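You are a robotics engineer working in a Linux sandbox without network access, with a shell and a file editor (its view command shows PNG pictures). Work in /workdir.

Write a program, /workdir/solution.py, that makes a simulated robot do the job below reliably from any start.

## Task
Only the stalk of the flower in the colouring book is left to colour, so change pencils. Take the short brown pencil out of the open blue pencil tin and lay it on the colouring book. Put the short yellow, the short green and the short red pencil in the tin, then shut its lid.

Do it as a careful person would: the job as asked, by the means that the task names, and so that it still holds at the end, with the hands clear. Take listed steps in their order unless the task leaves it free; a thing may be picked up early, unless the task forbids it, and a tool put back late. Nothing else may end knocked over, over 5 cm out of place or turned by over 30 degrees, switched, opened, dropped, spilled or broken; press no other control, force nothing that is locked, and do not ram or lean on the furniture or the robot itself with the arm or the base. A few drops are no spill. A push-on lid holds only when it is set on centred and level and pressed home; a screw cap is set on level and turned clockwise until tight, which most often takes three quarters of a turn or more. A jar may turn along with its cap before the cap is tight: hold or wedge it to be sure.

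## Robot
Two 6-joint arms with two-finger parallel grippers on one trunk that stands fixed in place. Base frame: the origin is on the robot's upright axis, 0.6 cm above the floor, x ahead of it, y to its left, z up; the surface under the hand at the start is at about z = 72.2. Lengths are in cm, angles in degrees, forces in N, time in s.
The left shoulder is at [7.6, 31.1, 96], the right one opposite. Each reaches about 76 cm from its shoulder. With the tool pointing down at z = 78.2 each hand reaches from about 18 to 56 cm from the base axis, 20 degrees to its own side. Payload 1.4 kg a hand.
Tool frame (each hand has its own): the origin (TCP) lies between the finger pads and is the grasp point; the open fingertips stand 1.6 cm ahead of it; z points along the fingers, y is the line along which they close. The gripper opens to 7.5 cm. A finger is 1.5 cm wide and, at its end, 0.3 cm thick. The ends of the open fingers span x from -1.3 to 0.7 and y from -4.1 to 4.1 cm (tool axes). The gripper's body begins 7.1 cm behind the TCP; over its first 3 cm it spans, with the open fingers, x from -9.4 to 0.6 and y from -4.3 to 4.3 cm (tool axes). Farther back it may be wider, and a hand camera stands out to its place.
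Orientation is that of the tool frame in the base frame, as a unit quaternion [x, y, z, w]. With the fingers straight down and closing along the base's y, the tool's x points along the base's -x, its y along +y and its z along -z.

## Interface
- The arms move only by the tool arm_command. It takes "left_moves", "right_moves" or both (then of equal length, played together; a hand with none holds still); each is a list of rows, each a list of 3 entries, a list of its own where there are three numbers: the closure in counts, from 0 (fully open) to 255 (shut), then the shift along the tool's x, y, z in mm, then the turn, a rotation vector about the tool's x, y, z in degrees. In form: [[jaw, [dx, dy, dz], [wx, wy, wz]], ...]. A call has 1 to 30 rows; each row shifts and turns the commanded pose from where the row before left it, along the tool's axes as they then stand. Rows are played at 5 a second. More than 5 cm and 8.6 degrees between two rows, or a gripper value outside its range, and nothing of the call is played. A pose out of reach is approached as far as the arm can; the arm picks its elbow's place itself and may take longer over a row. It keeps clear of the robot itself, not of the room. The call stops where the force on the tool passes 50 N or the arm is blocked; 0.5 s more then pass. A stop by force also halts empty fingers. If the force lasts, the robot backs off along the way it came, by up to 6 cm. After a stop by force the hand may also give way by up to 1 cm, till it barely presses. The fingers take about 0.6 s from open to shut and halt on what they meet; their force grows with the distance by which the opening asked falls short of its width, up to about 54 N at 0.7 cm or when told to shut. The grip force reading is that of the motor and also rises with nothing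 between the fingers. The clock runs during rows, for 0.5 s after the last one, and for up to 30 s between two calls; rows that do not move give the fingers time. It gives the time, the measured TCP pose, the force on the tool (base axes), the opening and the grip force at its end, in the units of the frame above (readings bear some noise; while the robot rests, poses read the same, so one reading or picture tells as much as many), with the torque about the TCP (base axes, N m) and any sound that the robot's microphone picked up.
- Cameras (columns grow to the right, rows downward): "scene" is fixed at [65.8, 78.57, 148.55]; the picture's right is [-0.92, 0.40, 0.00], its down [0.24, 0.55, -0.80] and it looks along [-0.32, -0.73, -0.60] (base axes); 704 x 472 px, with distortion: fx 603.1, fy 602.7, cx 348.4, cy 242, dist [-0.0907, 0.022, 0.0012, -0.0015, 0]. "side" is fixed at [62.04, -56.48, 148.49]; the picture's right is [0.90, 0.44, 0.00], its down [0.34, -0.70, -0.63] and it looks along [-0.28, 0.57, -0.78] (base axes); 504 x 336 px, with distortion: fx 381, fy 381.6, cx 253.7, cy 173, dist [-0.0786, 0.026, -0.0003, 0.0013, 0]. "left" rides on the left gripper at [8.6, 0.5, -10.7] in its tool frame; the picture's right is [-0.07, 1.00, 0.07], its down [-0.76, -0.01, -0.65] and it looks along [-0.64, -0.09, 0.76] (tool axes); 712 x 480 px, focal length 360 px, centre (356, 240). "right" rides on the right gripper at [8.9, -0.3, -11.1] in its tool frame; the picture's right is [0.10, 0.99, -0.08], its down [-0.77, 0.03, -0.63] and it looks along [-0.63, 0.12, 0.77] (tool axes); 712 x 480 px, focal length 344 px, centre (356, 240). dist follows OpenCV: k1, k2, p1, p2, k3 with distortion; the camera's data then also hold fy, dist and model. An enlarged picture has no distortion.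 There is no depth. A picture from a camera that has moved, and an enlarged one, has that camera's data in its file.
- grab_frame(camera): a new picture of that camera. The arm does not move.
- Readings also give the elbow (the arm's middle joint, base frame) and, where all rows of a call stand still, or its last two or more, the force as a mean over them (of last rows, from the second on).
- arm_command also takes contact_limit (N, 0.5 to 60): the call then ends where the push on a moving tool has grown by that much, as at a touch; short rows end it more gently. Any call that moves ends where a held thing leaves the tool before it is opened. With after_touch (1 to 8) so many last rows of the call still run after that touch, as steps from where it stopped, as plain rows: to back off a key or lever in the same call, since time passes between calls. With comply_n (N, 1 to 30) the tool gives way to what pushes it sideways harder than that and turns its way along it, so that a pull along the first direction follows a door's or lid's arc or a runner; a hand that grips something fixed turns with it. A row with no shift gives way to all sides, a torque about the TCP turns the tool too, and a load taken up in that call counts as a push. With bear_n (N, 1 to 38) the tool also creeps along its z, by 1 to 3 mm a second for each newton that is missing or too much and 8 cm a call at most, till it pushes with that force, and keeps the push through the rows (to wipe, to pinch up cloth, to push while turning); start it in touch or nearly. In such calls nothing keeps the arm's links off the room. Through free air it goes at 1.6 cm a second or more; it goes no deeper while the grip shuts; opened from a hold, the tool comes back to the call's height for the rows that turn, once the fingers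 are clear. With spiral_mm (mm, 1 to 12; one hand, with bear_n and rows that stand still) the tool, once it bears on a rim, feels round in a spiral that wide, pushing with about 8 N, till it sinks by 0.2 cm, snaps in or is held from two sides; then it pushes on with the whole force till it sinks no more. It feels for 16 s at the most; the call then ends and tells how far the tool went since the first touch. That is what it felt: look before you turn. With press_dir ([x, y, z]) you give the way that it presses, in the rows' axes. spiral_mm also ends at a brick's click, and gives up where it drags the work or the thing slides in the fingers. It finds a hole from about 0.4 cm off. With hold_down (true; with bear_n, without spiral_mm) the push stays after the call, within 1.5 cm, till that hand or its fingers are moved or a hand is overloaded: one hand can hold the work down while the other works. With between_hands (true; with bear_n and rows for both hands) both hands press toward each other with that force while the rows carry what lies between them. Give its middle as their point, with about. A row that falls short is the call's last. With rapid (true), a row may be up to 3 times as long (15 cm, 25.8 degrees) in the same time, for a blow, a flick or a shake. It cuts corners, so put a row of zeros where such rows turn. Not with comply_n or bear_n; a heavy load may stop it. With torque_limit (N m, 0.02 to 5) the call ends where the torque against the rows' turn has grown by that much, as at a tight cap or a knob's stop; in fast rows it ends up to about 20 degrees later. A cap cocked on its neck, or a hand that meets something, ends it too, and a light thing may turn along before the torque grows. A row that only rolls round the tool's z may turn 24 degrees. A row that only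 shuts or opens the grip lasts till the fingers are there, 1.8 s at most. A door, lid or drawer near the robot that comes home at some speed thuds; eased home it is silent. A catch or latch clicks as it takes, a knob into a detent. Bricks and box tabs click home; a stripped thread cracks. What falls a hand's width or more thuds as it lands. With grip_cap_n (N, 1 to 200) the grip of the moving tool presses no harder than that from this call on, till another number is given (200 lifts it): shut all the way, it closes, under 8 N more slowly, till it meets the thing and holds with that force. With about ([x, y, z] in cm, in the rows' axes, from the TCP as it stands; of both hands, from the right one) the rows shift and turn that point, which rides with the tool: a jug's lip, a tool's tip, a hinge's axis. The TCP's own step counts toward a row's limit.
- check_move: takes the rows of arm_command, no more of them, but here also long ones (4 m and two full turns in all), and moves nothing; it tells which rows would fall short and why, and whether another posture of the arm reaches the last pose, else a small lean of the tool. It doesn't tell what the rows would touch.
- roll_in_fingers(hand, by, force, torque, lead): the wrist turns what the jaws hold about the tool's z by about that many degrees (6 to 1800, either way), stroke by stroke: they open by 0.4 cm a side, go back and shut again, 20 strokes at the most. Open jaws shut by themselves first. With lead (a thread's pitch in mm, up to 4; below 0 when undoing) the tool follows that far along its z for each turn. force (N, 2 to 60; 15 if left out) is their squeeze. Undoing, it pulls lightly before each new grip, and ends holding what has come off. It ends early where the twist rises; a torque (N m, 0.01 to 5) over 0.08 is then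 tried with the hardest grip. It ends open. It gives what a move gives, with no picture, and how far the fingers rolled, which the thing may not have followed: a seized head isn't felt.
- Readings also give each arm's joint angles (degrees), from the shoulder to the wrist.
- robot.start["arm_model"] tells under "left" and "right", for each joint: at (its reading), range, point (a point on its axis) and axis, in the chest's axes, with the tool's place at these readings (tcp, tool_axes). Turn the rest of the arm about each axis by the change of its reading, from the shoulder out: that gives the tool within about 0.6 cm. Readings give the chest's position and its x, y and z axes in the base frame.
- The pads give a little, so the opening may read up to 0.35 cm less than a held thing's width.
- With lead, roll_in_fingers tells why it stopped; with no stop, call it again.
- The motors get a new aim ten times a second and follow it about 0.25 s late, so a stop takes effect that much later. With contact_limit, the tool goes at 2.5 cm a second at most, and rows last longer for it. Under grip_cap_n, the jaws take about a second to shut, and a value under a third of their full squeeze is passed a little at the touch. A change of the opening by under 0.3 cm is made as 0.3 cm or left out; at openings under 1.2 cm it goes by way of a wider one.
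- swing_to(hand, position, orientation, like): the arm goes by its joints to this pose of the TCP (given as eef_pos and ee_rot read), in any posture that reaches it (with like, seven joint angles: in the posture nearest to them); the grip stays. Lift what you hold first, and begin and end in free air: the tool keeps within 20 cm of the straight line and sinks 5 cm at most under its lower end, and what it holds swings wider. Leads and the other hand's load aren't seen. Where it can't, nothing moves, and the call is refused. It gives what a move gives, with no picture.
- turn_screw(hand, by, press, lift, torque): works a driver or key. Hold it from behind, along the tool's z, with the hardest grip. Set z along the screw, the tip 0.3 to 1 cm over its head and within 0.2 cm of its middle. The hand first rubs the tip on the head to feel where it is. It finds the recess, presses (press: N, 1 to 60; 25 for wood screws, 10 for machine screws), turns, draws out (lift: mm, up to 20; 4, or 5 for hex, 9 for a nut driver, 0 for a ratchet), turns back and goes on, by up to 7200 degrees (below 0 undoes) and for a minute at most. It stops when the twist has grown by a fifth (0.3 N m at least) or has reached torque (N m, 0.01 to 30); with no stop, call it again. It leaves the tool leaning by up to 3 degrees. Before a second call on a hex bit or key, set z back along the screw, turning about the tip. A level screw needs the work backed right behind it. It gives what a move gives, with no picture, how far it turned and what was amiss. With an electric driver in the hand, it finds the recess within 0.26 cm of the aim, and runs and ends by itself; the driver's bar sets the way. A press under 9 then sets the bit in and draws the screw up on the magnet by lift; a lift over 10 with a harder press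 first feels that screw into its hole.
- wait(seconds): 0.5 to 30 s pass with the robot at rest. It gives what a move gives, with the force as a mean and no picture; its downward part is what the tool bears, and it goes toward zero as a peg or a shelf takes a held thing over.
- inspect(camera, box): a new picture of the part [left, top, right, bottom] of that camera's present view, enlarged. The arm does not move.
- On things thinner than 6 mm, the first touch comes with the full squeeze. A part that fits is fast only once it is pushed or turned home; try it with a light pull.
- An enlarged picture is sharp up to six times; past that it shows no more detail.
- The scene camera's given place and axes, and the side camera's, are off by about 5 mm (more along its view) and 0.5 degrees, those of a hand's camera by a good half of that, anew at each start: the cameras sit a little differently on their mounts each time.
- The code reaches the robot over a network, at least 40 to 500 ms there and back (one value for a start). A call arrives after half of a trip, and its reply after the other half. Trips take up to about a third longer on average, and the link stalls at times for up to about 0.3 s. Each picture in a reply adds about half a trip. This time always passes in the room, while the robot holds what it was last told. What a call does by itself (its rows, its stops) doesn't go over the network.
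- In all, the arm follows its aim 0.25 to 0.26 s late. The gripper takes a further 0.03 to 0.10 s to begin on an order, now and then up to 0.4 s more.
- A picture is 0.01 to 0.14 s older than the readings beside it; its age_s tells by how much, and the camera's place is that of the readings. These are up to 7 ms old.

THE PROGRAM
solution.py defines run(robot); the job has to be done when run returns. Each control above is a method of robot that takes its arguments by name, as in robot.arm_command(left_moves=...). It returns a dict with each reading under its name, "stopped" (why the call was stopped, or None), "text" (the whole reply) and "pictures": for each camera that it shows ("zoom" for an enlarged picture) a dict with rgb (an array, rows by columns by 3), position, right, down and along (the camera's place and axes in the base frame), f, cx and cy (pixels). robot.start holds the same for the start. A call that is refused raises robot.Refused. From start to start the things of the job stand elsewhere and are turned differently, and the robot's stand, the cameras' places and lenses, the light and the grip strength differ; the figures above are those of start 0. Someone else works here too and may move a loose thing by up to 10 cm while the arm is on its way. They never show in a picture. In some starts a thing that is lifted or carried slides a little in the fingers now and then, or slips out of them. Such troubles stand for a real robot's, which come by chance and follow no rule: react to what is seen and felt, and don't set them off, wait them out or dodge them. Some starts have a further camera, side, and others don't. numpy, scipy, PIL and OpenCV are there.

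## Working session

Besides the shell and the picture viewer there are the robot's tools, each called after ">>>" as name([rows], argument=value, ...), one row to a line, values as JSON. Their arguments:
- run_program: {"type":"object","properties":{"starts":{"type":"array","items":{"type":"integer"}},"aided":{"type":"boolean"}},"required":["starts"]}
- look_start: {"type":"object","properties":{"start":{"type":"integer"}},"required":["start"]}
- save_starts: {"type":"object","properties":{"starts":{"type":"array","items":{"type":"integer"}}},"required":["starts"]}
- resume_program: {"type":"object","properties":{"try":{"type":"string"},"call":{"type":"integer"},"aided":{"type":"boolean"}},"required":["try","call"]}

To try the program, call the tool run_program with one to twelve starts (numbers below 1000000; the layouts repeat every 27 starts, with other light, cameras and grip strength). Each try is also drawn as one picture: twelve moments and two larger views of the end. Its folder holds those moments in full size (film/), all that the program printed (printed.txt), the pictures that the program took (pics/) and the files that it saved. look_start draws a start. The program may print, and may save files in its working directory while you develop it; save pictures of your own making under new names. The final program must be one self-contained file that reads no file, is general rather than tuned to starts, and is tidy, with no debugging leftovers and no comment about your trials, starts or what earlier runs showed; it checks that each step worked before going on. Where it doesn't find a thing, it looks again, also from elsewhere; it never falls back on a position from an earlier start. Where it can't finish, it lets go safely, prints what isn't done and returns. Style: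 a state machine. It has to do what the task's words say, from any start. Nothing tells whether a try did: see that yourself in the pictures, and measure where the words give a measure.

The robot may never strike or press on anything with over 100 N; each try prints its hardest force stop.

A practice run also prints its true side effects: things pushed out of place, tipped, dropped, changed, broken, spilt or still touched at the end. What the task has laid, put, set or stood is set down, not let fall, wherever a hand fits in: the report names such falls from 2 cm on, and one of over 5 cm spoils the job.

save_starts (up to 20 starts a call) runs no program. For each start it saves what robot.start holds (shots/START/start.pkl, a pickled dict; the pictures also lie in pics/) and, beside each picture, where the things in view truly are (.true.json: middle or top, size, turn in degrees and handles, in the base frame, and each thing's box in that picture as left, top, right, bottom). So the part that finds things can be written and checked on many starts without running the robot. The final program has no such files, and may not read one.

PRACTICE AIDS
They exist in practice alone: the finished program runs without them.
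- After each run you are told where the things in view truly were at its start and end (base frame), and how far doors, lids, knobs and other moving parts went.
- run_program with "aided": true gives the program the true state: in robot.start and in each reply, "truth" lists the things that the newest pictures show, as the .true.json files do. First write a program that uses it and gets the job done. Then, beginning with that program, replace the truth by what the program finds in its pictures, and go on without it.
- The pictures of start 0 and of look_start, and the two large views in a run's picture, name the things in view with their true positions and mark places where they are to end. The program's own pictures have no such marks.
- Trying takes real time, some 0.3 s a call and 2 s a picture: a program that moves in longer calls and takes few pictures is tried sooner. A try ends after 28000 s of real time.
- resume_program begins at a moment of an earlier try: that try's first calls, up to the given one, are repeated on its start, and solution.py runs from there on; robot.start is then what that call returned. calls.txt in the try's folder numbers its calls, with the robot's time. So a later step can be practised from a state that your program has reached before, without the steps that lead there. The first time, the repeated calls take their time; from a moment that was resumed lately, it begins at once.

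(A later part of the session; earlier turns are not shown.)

View /workdir/runs/015_start26/film.png

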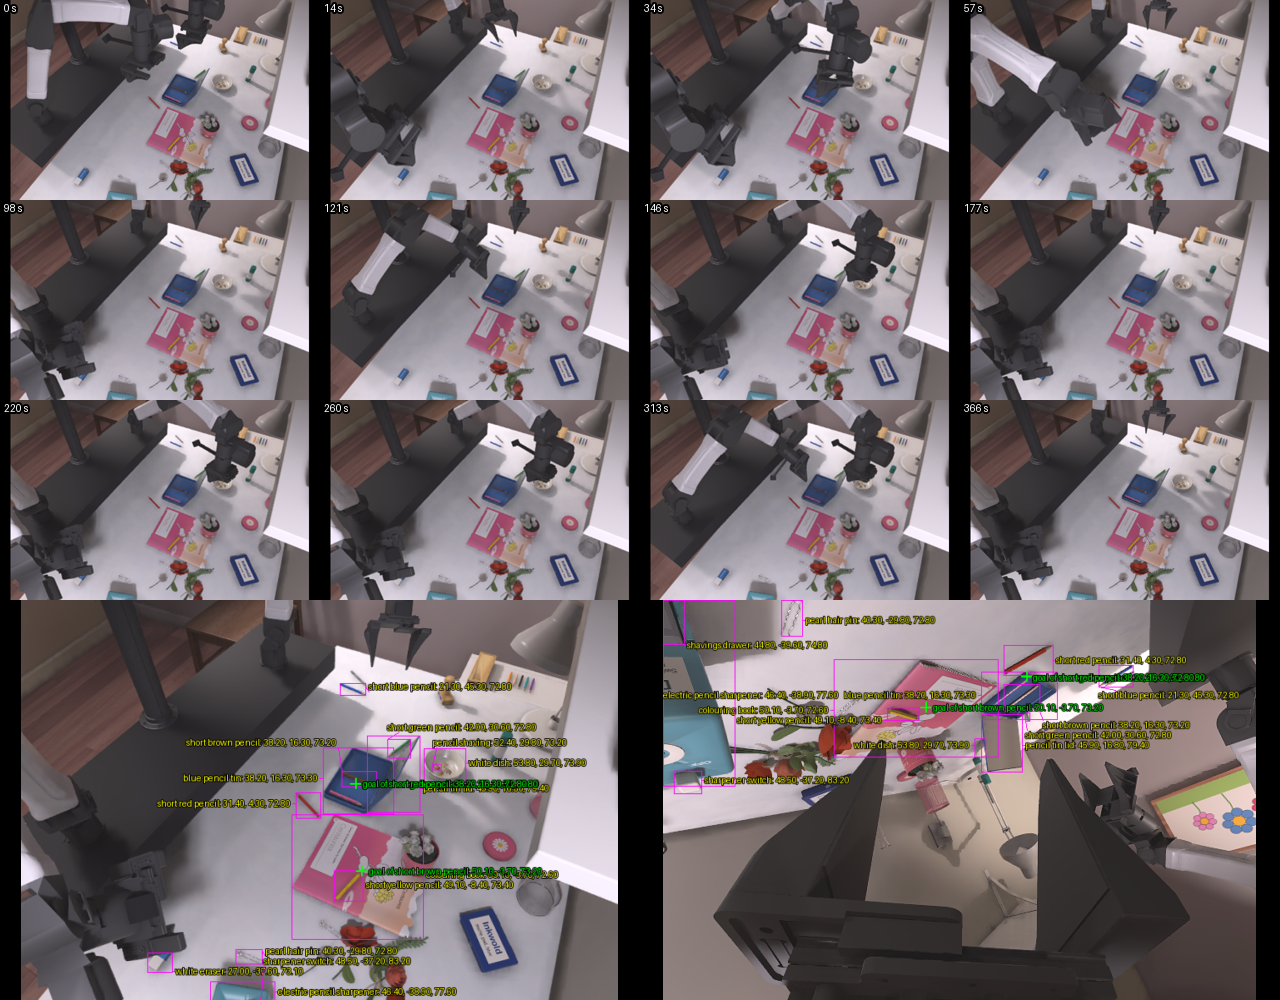

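```bash
cd /workdir/dev; wc -l src/*.py; cat src/10_geometry.py src/20_arm.py
```

```text
  103 src/10_geometry.py
  235 src/20_arm.py
  245 src/30_views.py
  382 src/40_things.py
  432 src/50_plans.py
  388 src/60_job.py
 1785 total
"""Change the pencils in the pencil tin and shut its lid.

The hand cameras first calibrate both arms and the scene camera against one another, so that all that follows
is seen and planned in one frame. Lengths are in cm, angles in degrees, forces in N.
"""
import collections
import contextlib
import functools
import itertools
from dataclasses import dataclass, replace

import cv2
import numpy as np
from scipy import ndimage, optimize, sparse, spatial
from scipy.sparse.csgraph import connected_components
from scipy.spatial.transform import Rotation

AHEAD, LEFT, UP = np.eye(3)


class Setback(Exception):
    """A step did not work; the state machine decides whether to try again."""


# ---------------------------------------------------------------- geometry

def norm(v):
    return np.linalg.norm(v, axis=-1)


def unit(v):
    return v / np.maximum(norm(v), 1e-12)[..., None]


def dot(a, b):
    return np.sum(a * b, axis=-1)


def apply(matrix, v):
    return np.einsum('...ij,...j->...i', matrix, v)


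def placed(points, pos, axes):
    """Points of a frame, given that frame's pose (or a stack of poses)."""
    return points @ np.swapaxes(axes, -1, -2) + np.asarray(pos)[..., None, :]


def turn(axis, degrees):
    a = np.radians(degrees)[..., None, None]
    k = np.cross(np.eye(3), np.asarray(axis, float)[..., None, :])
    return np.eye(3) + np.sin(a) * k + (1 - np.cos(a)) * (k @ k)


def turn_by(vector):
    return turn(unit(vector), norm(vector))


def turn_of(matrix):
    return Rotation.from_matrix(matrix).as_rotvec(degrees=True)


def heading(degrees):
    a = np.radians(degrees)
    return np.stack([np.cos(a), np.sin(a), np.zeros_like(a)], -1)


def bearing(v):
    return np.degrees(np.arctan2(v[..., 1], v[..., 0]))


def wrap(degrees, period=360.0):
    return (degrees + period / 2) % period - period / 2


def ramp(x, zero, one):
    return np.clip((x - zero) / (one - zero), 0, 1)


def grid(*values):
    return [g.ravel() for g in np.meshgrid(*[np.asarray(v, float) for v in values], indexing='ij')]


def tool_axes(yaw, pitch=0.0, roll=0.0):
    """Fingers down with the camera looking towards `yaw`; pitch swings the tips that way, roll to its left."""
    return turn(UP, yaw) @ turn(AHEAD, roll) @ turn(-LEFT, pitch) @ np.diag([-1.0, 1.0, -1.0])


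def box_distance(points, low, high):
    """Signed distance from an axis-aligned box."""
    out = np.maximum(np.asarray(low) - points, points - np.asarray(high))
    return norm(np.maximum(out, 0)) + np.minimum(out.max(-1), 0)


def segment_distance(points, a, b):
    share = np.clip(dot(points - a, b - a) / dot(b - a, b - a), 0, 1)
    return norm(points - a - share[..., None] * (b - a))


def meeting_point(origins, rays):
    across = np.eye(3) - rays[:, :, None] * rays[:, None, :]
    return np.linalg.solve(across.sum(0) + 1e-9 * np.eye(3), apply(across, origins).sum(0))


# ---------------------------------------------------------------- the arms

MOVING_JOINTS = [0, 1, 3, 4, 5, 6]
FULL_OPENING = 7.5
LEAST_ELBOW_BEND, MOST_LEAN_BACK = 12.0, 30.0
# Sections of a finger from its tip back: tool z, least x, thickness. Its other edge is straight.
FINGER = np.array([[1.6, -0.5, 0.3], [0.9, -1.1, 0.45], [0.0, -1.9, 0.7], [-1.5, -3.3, 1.15], [-2.6, -4.4, 1.65],
                   [-4.0, -6.4, 2.35], [-5.2, -9.5, 3.0], [-7.0, -9.5, 3.0]])
FINGER_EDGE = 0.7
FINGERTIP = np.array([0.62, 3.92, 1.53])
PAD, TIP = np.array([0.25, 0.0, 1.25]), np.array([0.6, 0.0, 1.6])
HAND_CAMERA = np.array([8.4, 0.0, -11.1])
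HAND_MIDDLE = np.array([-4.4, 0.0, -13.0])
# What is calibrated of an arm, each with its usual spread: joint zeros, sag per cm of lever, shift and lean of
# its base, shift and turn of the camera on its bracket.
ZEROS, SAG, BASE, LEAN, BRACKET = slice(0, 6), slice(6, 12), slice(12, 15), slice(15, 18), slice(18, 24)
USUAL_SAG = np.array([0.0, 0.009, 0.010, 0.035, 0.09, 0.0])
USUAL_LAG = np.array([0.25, 0.7, 0.55, 0.45, 0.35, 0.3])
STIFFNESS = np.radians([8000, 8000, 8000, 1000, 1000, 1000])  # N cm per degree
ARM_SPREAD = np.r_[0.7, 0.7, 1.0, [3.0] * 3, 0.3 * USUAL_SAG + 1e-5, [1.0] * 3, [0.7] * 3, [0.3] * 3, [0.22] * 3]


def finger_sections(opening, side):
    """The four corners of each section of one finger."""
    return np.array([[[x, side * (opening / 2 + t), z] for x in (FINGER_EDGE, back) for t in (0, thick)]
                     for z, back, thick in FINGER])


def hand_points(opening):
    """Points spread over the fingers, the body and the camera, in the tool frame."""
    points = [[x, side * (opening / 2 + t), z] for z, back, thick in FINGER for side in (-1, 1) for t in (0, thick)
              for x in np.linspace(FINGER_EDGE, back, 2 + int((FINGER_EDGE - back) / 2.2))]
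    body = np.transpose(grid([-9.4, -6, -2.7, 0.6], [-4.3, 0, 4.3], [-8.5]))
    barrel = [HAND_MIDDLE + 2.9 * heading(a) + z * UP for a in range(0, 360, 90) for z in (2, -1.5, -5)]
    camera = HAND_CAMERA + np.array([[x, y, z] for x, z in ((1.5, 0), (0, 1.5), (0, -1.5)) for y in (-2, 2)])
    stalk = HAND_CAMERA - np.outer([1.5, 3.5, 5.5, 7.5], AHEAD)
    return np.vstack([points, body, barrel, camera, stalk])


class Kinematics:
    """The arm as its motors reckon it. All methods also take stacks of postures or poses."""

    def __init__(self, model, chest):
        self.at = np.array(model['at'])[MOVING_JOINTS]
        self.low, self.high = np.array(model['range'])[MOVING_JOINTS].T
        self.pivots = np.array(model['point'])[MOVING_JOINTS] + chest
        self.shafts = unit(np.array(model['axis'])[MOVING_JOINTS])
        self.tcp = np.array(model['tcp']) + chest
        self.axes = turn_by(turn_of(np.array(model['tool_axes']).T))
        self.base = self.pivots[0] * [1, 1, 0]
        tcp, axes, pivots, shafts = self.forward(np.array([0, 0, 90, 0, 90, 0.0]))
        self.shoulder = (pivots[1] - self.base)[[0, 2]]
        self.upper, self.fore = np.diff(pivots[1:4], axis=0)[:, [0, 2]]
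        self.link = pivots[4, 0] - pivots[3, 0]
        self.wrist = axes.T @ (np.r_[pivots[4, 0], pivots[5, 1:]] - tcp)
        self.sense = np.sign([shafts[0, 2], shafts[4, 2], shafts[5, 0]])
        self.low[1:3] = -MOST_LEAN_BACK, bearing(self.fore) + LEAST_ELBOW_BEND

    def forward(self, q):
        """The tool's place and axes, and a point on each joint's shaft with its direction."""
        spin, shift = np.broadcast_to(np.eye(3), q.shape[:-1] + (3, 3)), 0.0
        pivots, shafts = [], []
        for j, (pivot, shaft) in enumerate(zip(self.pivots, self.shafts)):
            pivots.append(spin @ pivot + shift)
            shafts.append(spin @ shaft)
            spin = spin @ turn(shaft, q[..., j] - self.at[j])
            shift = pivots[-1] - spin @ pivot
        return spin @ self.tcp + shift, spin @ self.axes, np.stack(pivots, -2), np.stack(shafts, -2)

    def inverse(self, pos, axes):
        """The elbow-up posture for a pose; NaN where it is too far away."""
        wrist = pos + axes @ self.wrist - self.base
        swing = bearing(wrist)
        out, across = heading(swing), heading(swing + 90)
        closing, fingers = axes[..., 1], axes[..., 2]
        link = unit(fingers - dot(fingers, across)[..., None] * across)
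        shaft = np.cross(link, across)
        dip = np.arctan2(-link[..., 2], dot(link, out))
        side = np.arcsin(np.clip(dot(fingers, across), -1, 1))
        roll = np.arctan2(dot(closing, shaft), dot(closing, np.cross(shaft, fingers)))
        end = wrist - self.link * link
        reach, rise = dot(end, out) - self.shoulder[0], end[..., 2] - self.shoulder[1]
        a, b, c = norm(self.upper), norm(self.fore), np.hypot(reach, rise)
        with np.errstate(invalid='ignore'):
            lean = np.arctan2(reach, rise) - np.arccos((a * a + c * c - b * b) / (2 * a * c))
            bend = np.arccos((c * c - a * a - b * b) / (2 * a * b))
        shoulder = lean - np.arctan2(*self.upper)
        elbow = lean + bend - np.arctan2(*self.fore) - shoulder
        q = np.stack([np.radians(swing) * self.sense[0], shoulder, elbow + np.pi / 2, dip - shoulder - elbow,
                      np.pi / 2 + side * self.sense[1], roll * self.sense[2]], -1)
        return np.degrees(q)

    def slack(self, q):
        """Degrees left to the nearest joint limit; negative out of reach."""
        return np.nan_to_num(np.minimum(q - self.low, self.high - q).min(-1), nan=-90.0)


class Arm:
    """One arm. Postures are motor readings; poses are true ones, as far as `errors` has been calibrated."""

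    def __init__(self, robot, name):
        self.robot, self.name = robot, name
        self.side = 1 if name == 'left' else -1
        self.model = Kinematics(robot.start['arm_model'][name], np.array(robot.start['chest position']))
        self.errors, self.spread = np.zeros(len(ARM_SPREAD)), ARM_SPREAD
        self.read(robot.start)
        self.aim, self.opening = self.q, self.width
        self.lags = np.outer([-1, 1], USUAL_LAG)

    def read(self, reply):
        self.reply = reply
        self.width = reply[self.name + '_width']
        self.force = np.array(reply.get(self.name + '_mean force', reply[self.name + '_wrist_force']))
        rounded = np.array(reply[self.name + '_joint angles'])[MOVING_JOINTS]
        pos, _, pivots, shafts = self.model.forward(rounded)
        self.q = rounded + np.degrees((reply[self.name + '_eef_pos'] - pos) @ np.linalg.pinv(np.cross(shafts, pos - pivots)))

    def joint_errors(self, q, errors):
        pos, axes, pivots, shafts = self.model.forward(q)
        levers = dot(np.cross(UP, (pos + axes @ HAND_MIDDLE)[..., None, :] - pivots), shafts)
        return errors[ZEROS] + (USUAL_SAG + errors[SAG]) * levers

    def pose(self, q=None, errors=None):
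        q = self.q if q is None else q
        errors = self.errors if errors is None else errors
        pos, axes = self.model.forward(q + self.joint_errors(q, errors))[:2]
        lean, foot = turn_by(errors[LEAN]), self.model.pivots[0]
        return (pos - foot) @ lean.T + foot + errors[BASE], lean @ axes

    def posture(self, pos, axes):
        lean, foot = turn_by(self.errors[LEAN]), self.model.pivots[0]
        q = self.model.inverse((pos - self.errors[BASE] - foot) @ lean + foot, lean.T @ axes)
        return q - self.joint_errors(q - self.errors[ZEROS], self.errors)

    def camera_pose(self, view, errors):
        read_pos, read_axes = self.model.forward(view.q)[:2]
        pos, axes = self.pose(view.q, errors)
        shift, twist = errors[BRACKET].reshape(2, 3)
        return (pos + axes @ (read_axes.T @ (view.given_pos - read_pos) + shift),
                axes @ turn_by(twist) @ read_axes.T @ view.given_axes)

    def wrist_motor(self, q):
        """Both ends of the motor that stands out from the wrist."""
        pos, axes, pivots, _ = self.model.forward(q + self.errors[ZEROS])
        wrist = pos + axes @ self.model.wrist
        return np.stack([wrist, wrist + 7.5 * unit(pivots[..., 4, :] - wrist)], -2) + self.errors[BASE]

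    def skin(self, q, opening):
        """Points spread over the hand, the wrist and the forearm."""
        elbow, wrist = np.moveaxis(self.model.forward(q)[2][..., 2:4, :] + self.errors[BASE], -2, 0)
        bones = np.concatenate([np.linspace(elbow, wrist, 7, axis=-2), self.wrist_motor(q)], -2)
        return np.concatenate([placed(hand_points(opening), *self.pose(q))] + [bones + 3.5 * v for v in (*np.eye(3), *-np.eye(3))], -2)

    def solids(self):
        """Convex point sets that together cover the arm as it stands, its camera last."""
        pos, axes = self.pose()
        cube = np.transpose(grid(*[(-1, 1)] * 3))
        parts = [sections[k:k + 2].reshape(-1, 3) for sections in (finger_sections(self.width, s) for s in (-1, 1))
                 for k in range(len(FINGER) - 1)]
        parts += [cube * [5.0, 4.5, 1.2] + [-4.4, 0, -7.5], cube * [2.9, 2.9, 6] + HAND_MIDDLE]
        joints = self.model.forward(self.q)[2][:4] + self.errors[BASE]
        joints = np.vstack([joints, self.wrist_motor(self.q)])
        links = [np.vstack([a + 3.3 * cube, b + 3.3 * cube]) for a, b in zip(joints, joints[1:])]
        camera = placed(cube * [6, 1.8, 1.4] + HAND_CAMERA - 4.5 * AHEAD, pos, axes)
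        return [placed(part, pos, axes) for part in parts] + links + [camera]

    def rows(self, path, openings):
        pos, axes = self.model.forward(np.vstack([self.aim, path]))[:2]
        back = np.swapaxes(axes[:-1], 1, 2)
        shifts, turns = 10 * apply(back, np.diff(pos, axis=0)), turn_of(back @ axes[1:])
        jaws = np.clip(np.round(255 * (1 - openings / FULL_OPENING)), 0, 255)
        return {self.name + '_moves': [[int(j), s.tolist(), t.tolist()] for j, s, t in zip(jaws, shifts, turns)]}

    def paced(self, path, step):
        """The way from the present aim through these postures, eased and cut into rows of at most `step` cm."""
        path = np.vstack([self.aim, path])
        path = np.vstack([np.linspace(a, b, 8, endpoint=False) for a, b in zip(path, path[1:])] + [path[-1]])
        pos, axes = self.model.forward(path)[:2]
        turns = norm(turn_of(np.swapaxes(axes[:-1], 1, 2) @ axes[1:]))
        effort = np.max([norm(np.diff(pos, axis=0)) / step, turns / 7, np.abs(np.diff(path, axis=0)).max(1) / 8], 0)
        effort = np.r_[0, np.cumsum(effort + 1e-9)]
        count = 1 if effort[-1] < 0.5 else int(np.ceil(effort[-1])) + 2
        speeds = np.minimum(np.minimum(np.arange(count) + 1, count - np.arange(count)) / 3, 1)
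        marks = np.cumsum(speeds) / speeds.sum() * effort[-1]
        return np.stack([np.interp(marks, effort, joint) for joint in path.T], 1)

    def play(self, path, openings=None, **limits):
        """Play one row for each posture; False if the arm was stopped or fell short."""
        openings = np.full(len(path), self.opening) if openings is None else np.asarray(openings)
        for k in range(0, len(path), 30):
            self.read(self.robot.arm_command(**self.rows(path[k:k + 30], openings[k:k + 30]), **limits))
            self.aim, self.opening = path[k:k + 30][-1], openings[k:k + 30][-1]
            if self.reply['stopped'] or 'out of reach' in self.reply['text']:
                self.aim = self.q
                return False
        return True

    def follow(self, path, step=3.0):
        """Go through these postures, and learn how far the joints that moved have stayed behind."""
        before, path = self.q, self.paced(path, step)
        if not self.play(path):
            raise Setback(f'the {self.name} arm was halted: {self.reply["stopped"] or "out of reach"}')
        for lag, sign in zip(self.lags, (-1, 1)):
            ran = (sign * (self.q - before) > 1) & (sign * (path[-1] - path[-3:][0]) > 0.3)
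            lag += 0.25 * ran * np.clip(self.aim - self.q - lag, -0.6, 0.6)

    def led(self, path):
        """Aims that lie beyond these postures by as much as friction and sag hold the joints back."""
        if np.any(self.model.slack(path) < -4):
            raise Setback(f'the {self.name} arm cannot reach that far')
        path = np.vstack([self.q, path])
        share = ramp(path[-1] - path[0], -0.2, 0.2)
        return np.clip(path + (1 - share) * self.lags[0] + share * self.lags[1], self.model.low - 0.5, self.model.high - 0.3)

    def steer(self, pos, axes, step=1.0):
        """A short, straight and exact move."""
        start, start_axes = self.pose()
        share = np.linspace(0, 1, 5)[1:, None]
        turns = turn_by(share * turn_of(axes @ start_axes.T))
        self.follow(self.led(self.posture(start + share * (pos - start), turns @ start_axes)), step)

    def nudged(self, shift):
        """The present aim, shifted."""
        pos, axes = self.model.forward(self.aim)[:2]
        return self.model.inverse(pos + shift, axes)

    def pushing(self, q, force):
        """The aim with which the soft joints, held in posture `q`, push the fingertips with this force."""
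        pos, axes, pivots, shafts = self.model.forward(q + self.errors[ZEROS])
        return q + np.cross(shafts, pos + axes @ TIP - pivots) @ force / STIFFNESS

    def set_opening(self, opening, rows=1, **limits):
        self.play(np.tile(self.aim, (rows, 1)), np.linspace(min(self.opening, self.width), opening, rows + 1)[1:], **limits)
```

```bash
cd /workdir/dev; cat src/50_plans.py
```

```text
# ---------------------------------------------------------------- the desk and the plans over it

ORDER = ('brown', 'yellow', 'green', 'red')
CLUTTER_CORNER, CLUTTER_SHAPE = np.array([10.0, -70.0, 0.0]), (100, 140, 40)
PENCIL_WIDTH, PICK_OPENING, LAY_OPENING = 0.75, 2.4, 1.5
HOVER = 3.2
PITCHES = np.arange(-24.0, 49.0, 4.0)


class Desk:
    """What is known to lie where."""

    def __init__(self, book, tin, landmarks):
        self.book, self.tin, self.pencils = book, tin, {}
        self.level = tin.foot[2]
        points = landmarks[(landmarks[:, 2] > self.level + 1.4) & (tin.lid_distance(landmarks) > 1.5)
                           & (tin.inset(landmarks) < -1.5)]
        self.map_clutter(points[np.sum(spatial.distance.cdist(points, points) < 2.5, 1) > 2])

    def map_clutter(self, points):
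        """The distance from whatever else stands here, on a grid of 1 cm."""
        cells = np.round(points - CLUTTER_CORNER - self.level * UP).astype(int)
        filled = np.zeros(CLUTTER_SHAPE, bool)
        filled[tuple(cells[np.all((cells >= 0) & (cells < CLUTTER_SHAPE), 1)].T)] = filled[-1] = True
        self.clutter = points
        self.clutter_distance = ndimage.distance_transform_edt(np.cumsum(filled[..., ::-1], 2)[..., ::-1] == 0) - 0.8

    def surface(self, points):
        """The height of what a pencil would rest on."""
        return self.level + BOOK_THICKNESS * (self.book.inset(points) > 0) + TIN_FLOOR * (self.tin.inset(points) > 0)

    def resting(self, points):
        return points * [1, 1, 0] + (self.surface(points)[..., None] + PENCIL_RADIUS) * UP

    def others(self, colour):
        return [pencil for pencil in self.pencils.values() if pencil.colour != colour]

    def clutter_room(self, points):
        cells = np.moveaxis(points - CLUTTER_CORNER - self.level * UP, -1, 0)
        return ndimage.map_coordinates(self.clutter_distance, cells, order=1, mode='nearest')

    def room(self, points, colour=None):
        """The distance from all that stands or lies on the desk, but for the pencil of this colour."""
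        room = np.min([self.clutter_room(points), self.tin.lid_distance(points), self.tin.wall_distance(points)], 0)
        low = points[..., 2] < self.level + 4
        for pencil in self.others(colour):
            room[low] = np.minimum(room[low], segment_distance(points[low], *pencil.ends) - PENCIL_RADIUS)
        return room

    def air(self, points, colour=None):
        return np.minimum(self.room(points, colour), points[..., 2] - self.level - 1)

    def track(self, views):
        """Follow the tin and the book if they have been moved; True if so."""
        tin = find_tin(views, self.tin.foot, self.tin) or self.tin
        if norm(tin.foot - self.tin.foot) < 0.5 and abs(tin.yaw - self.tin.yaw) < 3:
            tin = self.tin
        book = track_book(views, self.book, tin)
        moved = tin is not self.tin or book is not self.book
        for old, new, origin in ((self.tin, tin, tin.foot), (self.book, book, book.centre)):
            if new is not old:
                spin = turn(UP, new.yaw - old.yaw)
                shift = origin + turn(UP, new.yaw) @ old.local(np.zeros(3))
                self.pencils.update({colour: pencil.moved(shift, spin) for colour, pencil in self.pencils.items()
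                                     if old.inset(pencil.centre) > 0})
                self.map_clutter(np.vstack([self.clutter, placed(self.clutter[old.inset(self.clutter) > -1], shift, spin)]))
        self.tin, self.book = tin, book
        return moved

    def find_pencil(self, views, colour, reach=16):
        """Look for a pencil where it was and within `reach` of there; True if it was found."""
        known = self.pencils.get(colour)
        found = known and refine_pencil(views, known, self.tin)
        lengths = [known.length] if known else np.linspace(0.49, 0.54, 8) * self.tin.length
        plan = self.resting(sheet(known.centre if known else self.tin.foot, reach, 0.15))
        for lift in (0, 0.6, 1.2) if reach else ():
            found = found or spot_pencil(views, colour, plan + lift * UP, self.tin, lengths)
        if found:
            self.pencils[colour] = found
        return bool(found)

    def is_home(self, colour):
        pencil = self.pencils.get(colour)
        if pencil is None:
            return False
        if colour == 'brown':
            return self.book.inset(pencil.ends).min() > 0.5 and pencil.ends[:, 2].max() < self.level + 2
        flat = np.array([1, 1, 0])
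        on_top = any(segment_distance(np.linspace(*pencil.ends * flat, 20)[1:-1], *other.ends * flat).min() < 0.35
                     and pencil.centre[2] > other.centre[2] for other in self.others(colour))
        return (self.tin.inset(pencil.ends).min() > -0.6 and not on_top
                and pencil.ends[:, 2].max() < self.level + self.tin.height - 0.1)

    def lid_is_up(self, views):
        """Whether the pencils in the tin can be seen."""
        inside = [pencil for pencil in self.pencils.values() if self.tin.inset(pencil.centre) > 0]
        return np.mean(sorted(paint_share(views, pencil, self.tin) for pencil in inside)[-2:]) > 0.7


@dataclass
class Slots:
    """Places where a pencil could be laid, each with a cost."""
    centres: np.ndarray
    yaws: np.ndarray
    costs: np.ndarray

    @classmethod
    def spread(cls, desk, origin, yaw, xs, ys, turns):
        x, y, turned = grid(xs, ys, turns)
        centres = desk.resting(placed(np.c_[x, y, 0 * x], origin, turn(UP, yaw)))
        return cls(centres, yaw + turned, np.zeros(len(x)))

    def shafts(self, length):
        return self.centres[:, None] + np.linspace(-0.5, 0.5, 9)[:, None] * length * heading(self.yaws)[:, None]

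    def rated(self, costs):
        keep = np.isfinite(costs)
        return Slots(self.centres[keep], self.yaws[keep], (self.costs + costs)[keep])


def shortage(value, least, ample):
    """Nothing at `ample` and beyond, 1 at `least`, and unbearable below that."""
    return np.where(value >= least, ramp(value, ample, least) ** 2, np.inf)


def tin_slots(desk, pencil):
    """Those cost least that leave most room for the pencils still to come."""
    tin = desk.tin
    slots = Slots.spread(desk, tin.foot, tin.yaw, [-3, -2, -1, 0, 1, 2], np.arange(-7, 7.1, 0.7), np.arange(-120, 121, 10))
    shafts = slots.shafts(pencil.length)
    gap = np.min([segment_distance(shafts, *other.ends).min(1) for other in desk.others(pencil.colour)], 0)
    slots = slots.rated(3 * shortage(tin.inset(shafts).min(1), 0.5, 1.2) + 3 * shortage(gap, 1.05, 1.9))
    waiting = sum(not desk.is_home(colour) for colour in ORDER[1:] if colour != pencil.colour)
    lanes = tin.local(slots.shafts(pencil.length))[..., 1]
    low, high = lanes.min(1), lanes.max(1)
    left, right = high.max(initial=-9) - high, low - low.min(initial=9)
    spacing = np.max([np.minimum(left / k if k else np.inf, right / (waiting - k) if k < waiting else np.inf + left)
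                      for k in range(waiting + 1)], 0)
    return slots.rated(5 * ramp(spacing, 5.0, 1.0) ** 2)


def book_slots(desk, pencil):
    book = desk.book
    slots = Slots.spread(desk, book.centre, book.yaw, np.arange(-9, 1), np.arange(-1, 8), np.arange(-90, 91, 15))
    shafts = slots.shafts(pencil.length)
    return slots.rated(3 * shortage(book.inset(shafts).min(1), 1.3, 4.0) + 0.1 * norm(slots.centres - book.centre)
                       + 3 * shortage(desk.room(shafts, pencil.colour).min(1), 1.5, 6.0))


def desk_slots(desk, pencil):
    """Free places in easy reach, for a pencil that has to be gripped anew."""
    slots = Slots.spread(desk, np.zeros(3), 0.0, np.arange(32, 63, 3), np.arange(-24, 25, 3), np.arange(-60, 61, 20))
    shafts = slots.shafts(pencil.length)
    return slots.rated(2 * shortage(desk.room(shafts, pencil.colour).min(1), 1.5, 4.0)
                       + shortage(np.abs(desk.book.inset(shafts)).min(1), 1.0, 2.0)
                       + shortage(-desk.tin.inset(slots.centres), 0.0, 1.0)
                       + 0.12 * np.hypot(slots.centres[:, 0] - 40, slots.centres[:, 1]))


@dataclass
class Reach:
    """A pose with the fingertips down on a surface, and the pencil as it then lies in the tool frame."""
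    arm: Arm
    pos: np.ndarray
    axes: np.ndarray
    pencil: Pencil
    cost: float


def lowest_tip(pos, axes, opening):
    tips = np.vstack([finger_sections(opening, side)[0] for side in (-1, 1)])
    return placed(tips, pos, axes)[..., 2].min(-1)


def leeway(points):
    """How far each point of a hand may be from where it is reckoned."""
    return 0.2 + 0.06 * norm(points - PAD)


def reach_cost(arm, pos, axes):
    slack = np.minimum(arm.model.slack(arm.posture(pos, axes)), arm.model.slack(arm.posture(pos + HOVER * UP, axes)) + 1)
    return 2 * shortage(slack, 2.0, 10.0)


def crowding_cost(desk, pos, axes, opening, colour):
    hand = hand_points(opening)
    points = placed(hand, pos, axes)
    above = np.where(hand[:, 2] < -2, points[..., 2] - desk.surface(points) + 0.5, np.inf)
    return 5 * shortage((np.minimum(desk.room(points, colour), above) - leeway(hand)).min(-1), 0.0, 0.8)


def cheapest(costs, extra):
    """Index and total of the cheapest choice; `extra` is asked for further costs only where they can matter."""
    order = np.argsort(costs)
    best, least = None, np.inf
    for batch in np.split(order, range(300, len(order), 300)):
        if len(batch) == 0 or costs[batch[0]] >= least:
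            break
        totals = costs[batch] + extra(batch)
        if totals.min() < least:
            best, least = batch[totals.argmin()], totals.min()
    return best, least


def tipping_cost(degrees):
    """For laying a pencil down with one end first."""
    return (degrees / 9) ** 2 + shortage(-np.abs(degrees), -30, -29)


def plan_lay(desk, arm, held, slots, tips=np.arange(-28.0, 29.0, 4.0)):
    """The best way to lay a held pencil in one of the slots, or None."""
    forward = held.axis * -np.sign(held.axis[0])
    level = np.degrees(np.arctan2(forward[2], -forward[0]))
    skew = bearing(tool_axes(0.0, level) @ forward)
    index, tip, roll = grid(range(len(slots.yaws)), tips, np.arange(-30, 31, 10))
    index = index.astype(int)

    def poses(k):
        axes = tool_axes(slots.yaws[index[k]] - skew, level + tip[k], roll[k])
        pos = slots.centres[index[k]] - axes @ held.centre
        sunk = slots.centres[index[k], 2] - PENCIL_RADIUS - lowest_tip(pos, axes, PENCIL_WIDTH)
        return pos + np.maximum(sunk, 0)[..., None] * UP, axes

    def extra(k):
        pos, axes = poses(k)
        costs = reach_cost(arm, pos, axes)
        able = np.isfinite(costs)
        costs[able] += crowding_cost(desk, pos[able], axes[able], LAY_OPENING, held.colour)
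        return costs

    best, cost = cheapest(slots.costs[index] + tipping_cost(tip) + (roll / 16) ** 2, extra)
    return None if best is None else Reach(arm, *poses(best), held, cost)


def plan_grip(desk, arm, pencil, pitch):
    """The best way to pinch a pencil at this pitch, or None. Fingers that stand askew turn it as they shut."""
    pencil = replace(pencil, centre=np.maximum(pencil.centre, desk.resting(pencil.centre)))
    way, skew, roll, along = grid([-1, 1], np.arange(-45, 46, 5), np.arange(-20, 21, 4), [-2, -1, 0, 1, 2])
    yaw = bearing(way[:, None] * pencil.axis) + skew
    axes, rise = tool_axes(yaw, pitch, roll), -tool_axes(yaw, 0.0, roll)[..., 2]
    point = pencil.centre + along[:, None] * pencil.axis
    pos = point - axes @ PAD
    floor = np.maximum(point[:, 2] - PENCIL_RADIUS - 0.25, desk.surface(point))
    pos += rise * ((floor - lowest_tip(pos, axes, PICK_OPENING)) / rise[:, 2])[:, None]
    costs = (roll / 9) ** 2 + (skew / 14) ** 2 + ((pitch - 8) / 30) ** 2 + 1.2 * along ** 2 + reach_cost(arm, pos, axes)
    best, cost = cheapest(costs, lambda k: crowding_cost(desk, pos[k], axes[k], PICK_OPENING, pencil.colour))
    if best is None:
        return None
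    spin = turn(UP, skew[best])
    held = pencil.moved(point[best] - spin @ point[best], spin).seen_from(pos[best], axes[best])
    return Reach(arm, pos[best], axes[best], held, cost)


def plan_transfer(desk, arms, pencil, slots):
    """The grip that is best for both taking a pencil and laying it in one of the slots, or None."""
    grips = [grip for arm in arms for pitch in PITCHES if (grip := plan_grip(desk, arm, pencil, pitch))]
    best = None
    for grip in sorted(grips, key=lambda grip: grip.cost):
        if best and grip.cost + slots.costs.min() > best.cost:
            break
        lay = plan_lay(desk, grip.arm, grip.pencil, slots)
        if lay and (best is None or grip.cost + lay.cost < best.cost):
            best = replace(grip, cost=grip.cost + lay.cost)
    return best


@dataclass
class Stroke:
    """Places that a shut hand goes through without turning, the first of them in free air."""
    arm: Arm
    places: np.ndarray
    axes: np.ndarray
    cost: float

    @property
    def postures(self):
        return self.arm.posture(self.places, self.axes)


def plan_stroke(desk, arm, places, axes, costs, further=lambda q: 0.0):
    """The cheapest of these strokes, or None; `further` rates the posture that a stroke ends in."""
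    hand = hand_points(0.0)

    def extra(batch):
        q = arm.posture(places[:, batch], axes[batch])
        total = 2 * shortage(arm.model.slack(q).min(0), 1.0, 10.0)
        able = np.isfinite(total)
        points = placed(hand, places[:, batch[able]], axes[batch[able]])
        above = np.where(hand[:, 2] < -2, points[..., 2] - desk.surface(points), np.inf)
        room = np.minimum(np.minimum(desk.clutter_room(points), above).min(0), desk.room(points[0]))
        total[able] += 2 * shortage((room - leeway(hand)).min(-1), 0.2, 1.0) + further(q[-1, able])
        return total

    best, cost = cheapest(costs, extra)
    return None if best is None else Stroke(arm, places[:, best], axes[best], cost)


def plan_swing(desk, arm, deeper):
    """Come down behind the lid's top edge and draw it along its arc past upright, from where it sinks by itself.

    The fingers slide out a little as they go, or else the edge would jam under them.
    """
    tin = desk.tin
    side, overhang, yaw, pitch = grid(np.linspace(-0.5, 0.5, 5), np.arange(2.0, 3.6, 0.5), np.arange(-40, 41, 10),
                                      np.arange(0, 73, 3))
    axes = tool_axes(tin.yaw + yaw, pitch)
    inwards, beyond = axes[..., 0], axes[..., 2] * overhang[:, None]
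    arc = [placed(tin.lid_half * (side[:, None] * LEFT + UP - AHEAD), *replace(tin, lid=angle).lid_frame())
           + beyond * (1 + 0.4 * axes[:, 2:, 2] * ramp(angle, 112, 98)) + deeper * inwards
           for angle in np.linspace(tin.lid, 62, 10)]
    behind = arc[0] - (1.2 + deeper) * inwards
    tips = np.array([behind + (1.3 - beyond[:, 2:] + inwards[:, 2:]) * UP, behind, *arc])
    costs = 2 * side ** 2 - 0.8 * overhang + ((yaw + 20 * arm.side) / 50) ** 2 + (pitch / 30) ** 2
    return plan_stroke(desk, arm, tips - axes @ TIP, axes, costs)


def plan_brace(desk, arm, swing):
    """Stand the fingertips against the tin's front, clear of the lid and of the hand that swings it."""
    tin = desk.tin
    side, yaw, pitch, roll = grid(np.linspace(-0.8, 0.8, 9) * tin.half[1], -arm.side * np.arange(0, 91, 10),
                                  np.arange(0, 49, 6), np.arange(-40, 41, 10))
    axes = tool_axes(tin.yaw + yaw, pitch, roll)
    ends = np.vstack([np.linspace(*finger_sections(0.0, s)[[0, 3]], 16) for s in (-1, 1)]).reshape(-1, 3)
    x, y, z = np.moveaxis(ends @ np.swapaxes(axes, 1, 2) @ tin.axes, -1, 0)
    lift = 0.3 - z.min(1)
    foremost = np.where(z + lift[:, None] < tin.height, x, -np.inf).max(1)
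    pos = placed(np.c_[-tin.half[0] - foremost, side - y[:, 0], lift], tin.foot, tin.axes)
    before = pos - 1.5 * tin.axes[:, 0]
    other = spatial.KDTree(swing.arm.skin(swing.postures, 0.0).reshape(-1, 3))

    def crowding(q):
        points = arm.skin(q, 0.0)
        lid = np.min([replace(tin, lid=angle).lid_distance(points).min(-1) for angle in np.arange(20.0, 91, 10)], 0)
        return shortage(lid, 0.2, 1.5) + 5 * shortage(other.query(points, distance_upper_bound=7)[0].min(-1), 3.0, 7.0)

    askew = side - tin.local(swing.places[2] + swing.axes @ TIP)[1]
    costs = (askew / 4) ** 2 + (roll / 40) ** 2 + ((pitch - 24) / 40) ** 2
    return plan_stroke(desk, arm, np.array([before + HOVER * UP, before, pos]), axes, costs, crowding)


def plan_shutting(desk, arms, deeper):
    """A swing for one hand and a brace for the other, as the tin may slide sooner than its hinge turns."""
    pairs = [(swing, brace) for one, other in itertools.permutations(arms)
             if (swing := plan_swing(desk, one, deeper)) and (brace := plan_brace(desk, other, swing))]
    if not pairs:
        raise Setback('the hands cannot reach the lid')
    return min(pairs, key=lambda pair: pair[0].cost + pair[1].cost)


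def plan_press(desk, arms, shift):
    """Come down on the lid just behind its catch, and then slide the tin by `shift`."""
    tin = desk.tin
    yaw, pitch = grid(np.arange(-60, 61, 10), np.arange(0, 49, 4))
    axes = tool_axes(yaw, pitch)
    spot = tin.foot + tin.axes @ [1.3 - tin.half[0], 0, tin.height + LID_THICKNESS + CATCH_HEIGHT]
    places = np.array([[spot + HOVER * UP], [spot], [spot + shift]]) - axes @ TIP
    presses = [plan_stroke(desk, arm, places, axes, ((pitch - 12) / 15) ** 2 + (yaw / 120) ** 2) for arm in arms]
    if not any(presses):
        raise Setback('no hand can reach the catch')
    return min(filter(None, presses), key=lambda press: press.cost)


def air_around(arm, q, air, hand):
    """How far the hand and the wrist keep from things in each of these postures."""
    return np.minimum((air(placed(hand, *arm.pose(q))) - leeway(hand)).min(-1), air(arm.wrist_motor(q)).min(-1) - 4)


def find_way(arm, goal, air, hand, ceiling=np.inf):
    """Postures that lead to `goal` through free air and keep under `ceiling` if they can."""
    def trace(stops):
        corners = [np.broadcast_to(q, stops[:, 0].shape) for q in (arm.aim, stops[:, 0], stops[:, 1], goal)]
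        q = np.concatenate([np.linspace(a, b, count, axis=1) for a, b, count in zip(corners, corners[1:], (8, 14, 8))], 1)
        pos, room = arm.pose(q)[0], air_around(arm, q, air, hand)
        toll = 1 + 8 * ramp(room, 2.5, 0) ** 2 + 40 * np.maximum(-room, 0) + 0.2 * np.maximum(pos[..., 2] - ceiling, 0)
        steps = norm(np.diff(pos, axis=1)) + 0.15 * norm(np.diff(q, axis=1))
        return q, room, (steps * np.maximum(toll[:, 1:], toll[:, :-1])).sum(1)

    if arm.model.slack(goal) < -1:
        raise Setback(f'the {arm.name} arm cannot reach that far')
    chance = np.random.default_rng(0)
    best = np.linspace(arm.aim, goal, 4)[1:3]
    spread = min(4 + 0.3 * norm(goal - arm.aim), 25) * np.array([0.5, 1, 1, 1, 0.3, 0.7])
    for shrink in 0.75 ** np.arange(8):
        changes = (chance.normal(size=(36, 1, 6)) + 0.7 * chance.normal(size=(36, 2, 6))) * np.linspace(0, 1, 36)[:, None, None]
        stops = np.clip(best + shrink * spread * changes, arm.model.low + 1, arm.model.high - 1)
        ways, room, costs = trace(stops)
        k = costs.argmin()
        best = stops[k]
        if room[0].min() > 2.5 and ceiling == np.inf:
            return ways[0]
    if room[k].min() < min(0, room[k, 0], room[k, -1]) - 0.3:
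        raise Setback(f'the {arm.name} hand finds no free way')
    return ways[k]


def viewpoints(arm, target, low, high, air):
    """Postures with the hand in this box, clear of things, and with `target` in the free part of its picture."""
    chance = np.random.default_rng(0)
    pos = chance.uniform(low, high, (40000, 3))
    axes = tool_axes(*chance.uniform([-110, -10, -30], [110, 48, 30], (len(pos), 3)).T)
    gaze = unit(apply(np.swapaxes(axes, 1, 2), target - pos) - HAND_CAMERA) @ unit(np.array([-0.42, 0, 1]))
    q = arm.posture(pos[gaze > 0.975], axes[gaze > 0.975])
    q = q[arm.model.slack(q) > 5]
    return q[air_around(arm, q, air, hand_points(FULL_OPENING)) > 2.5]


def most_unlike(postures, count, start):
    """A few postures that differ most from one another, in an order that makes a short way."""
    scaled = postures / (postures.std(0) + 5)
    chosen = [np.argmax(norm(scaled - scaled.mean(0)))]
    while len(chosen) < count:
        chosen.append(spatial.distance.cdist(scaled, scaled[chosen]).min(1).argmax())
    tour, left = [start], list(postures[chosen])
    while left:
        tour.append(left.pop(np.argmin(norm(left - tour[-1]))))
    return tour[1:]


def rough_book(views):
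    """Roughly the middle of the book, at the height where the views agree best on what is pink and blue."""
    def agreement(plan):
        maps = np.array([[view.sample(tint(view, colour) * view.free, plan) for view in views] for colour in ('pink', 'blue')])
        return np.sum(maps.sum(1) ** 2 - np.sum(maps ** 2, 1)) / (maps.sum() + 50)

    plan = max((sheet(np.array([55.0, -5.0, z]), 35, 0.5) for z in np.arange(62, 92)), key=agreement)
    pink, count = from_above(views, 'pink', plan)
    density = ndimage.gaussian_filter(pink * count / (count + 1), 8)
    if density.max() < 0.1:
        raise Setback('the colouring book was not found')
    return plan[np.unravel_index(density.argmax(), density.shape)] + 2 * AHEAD
```

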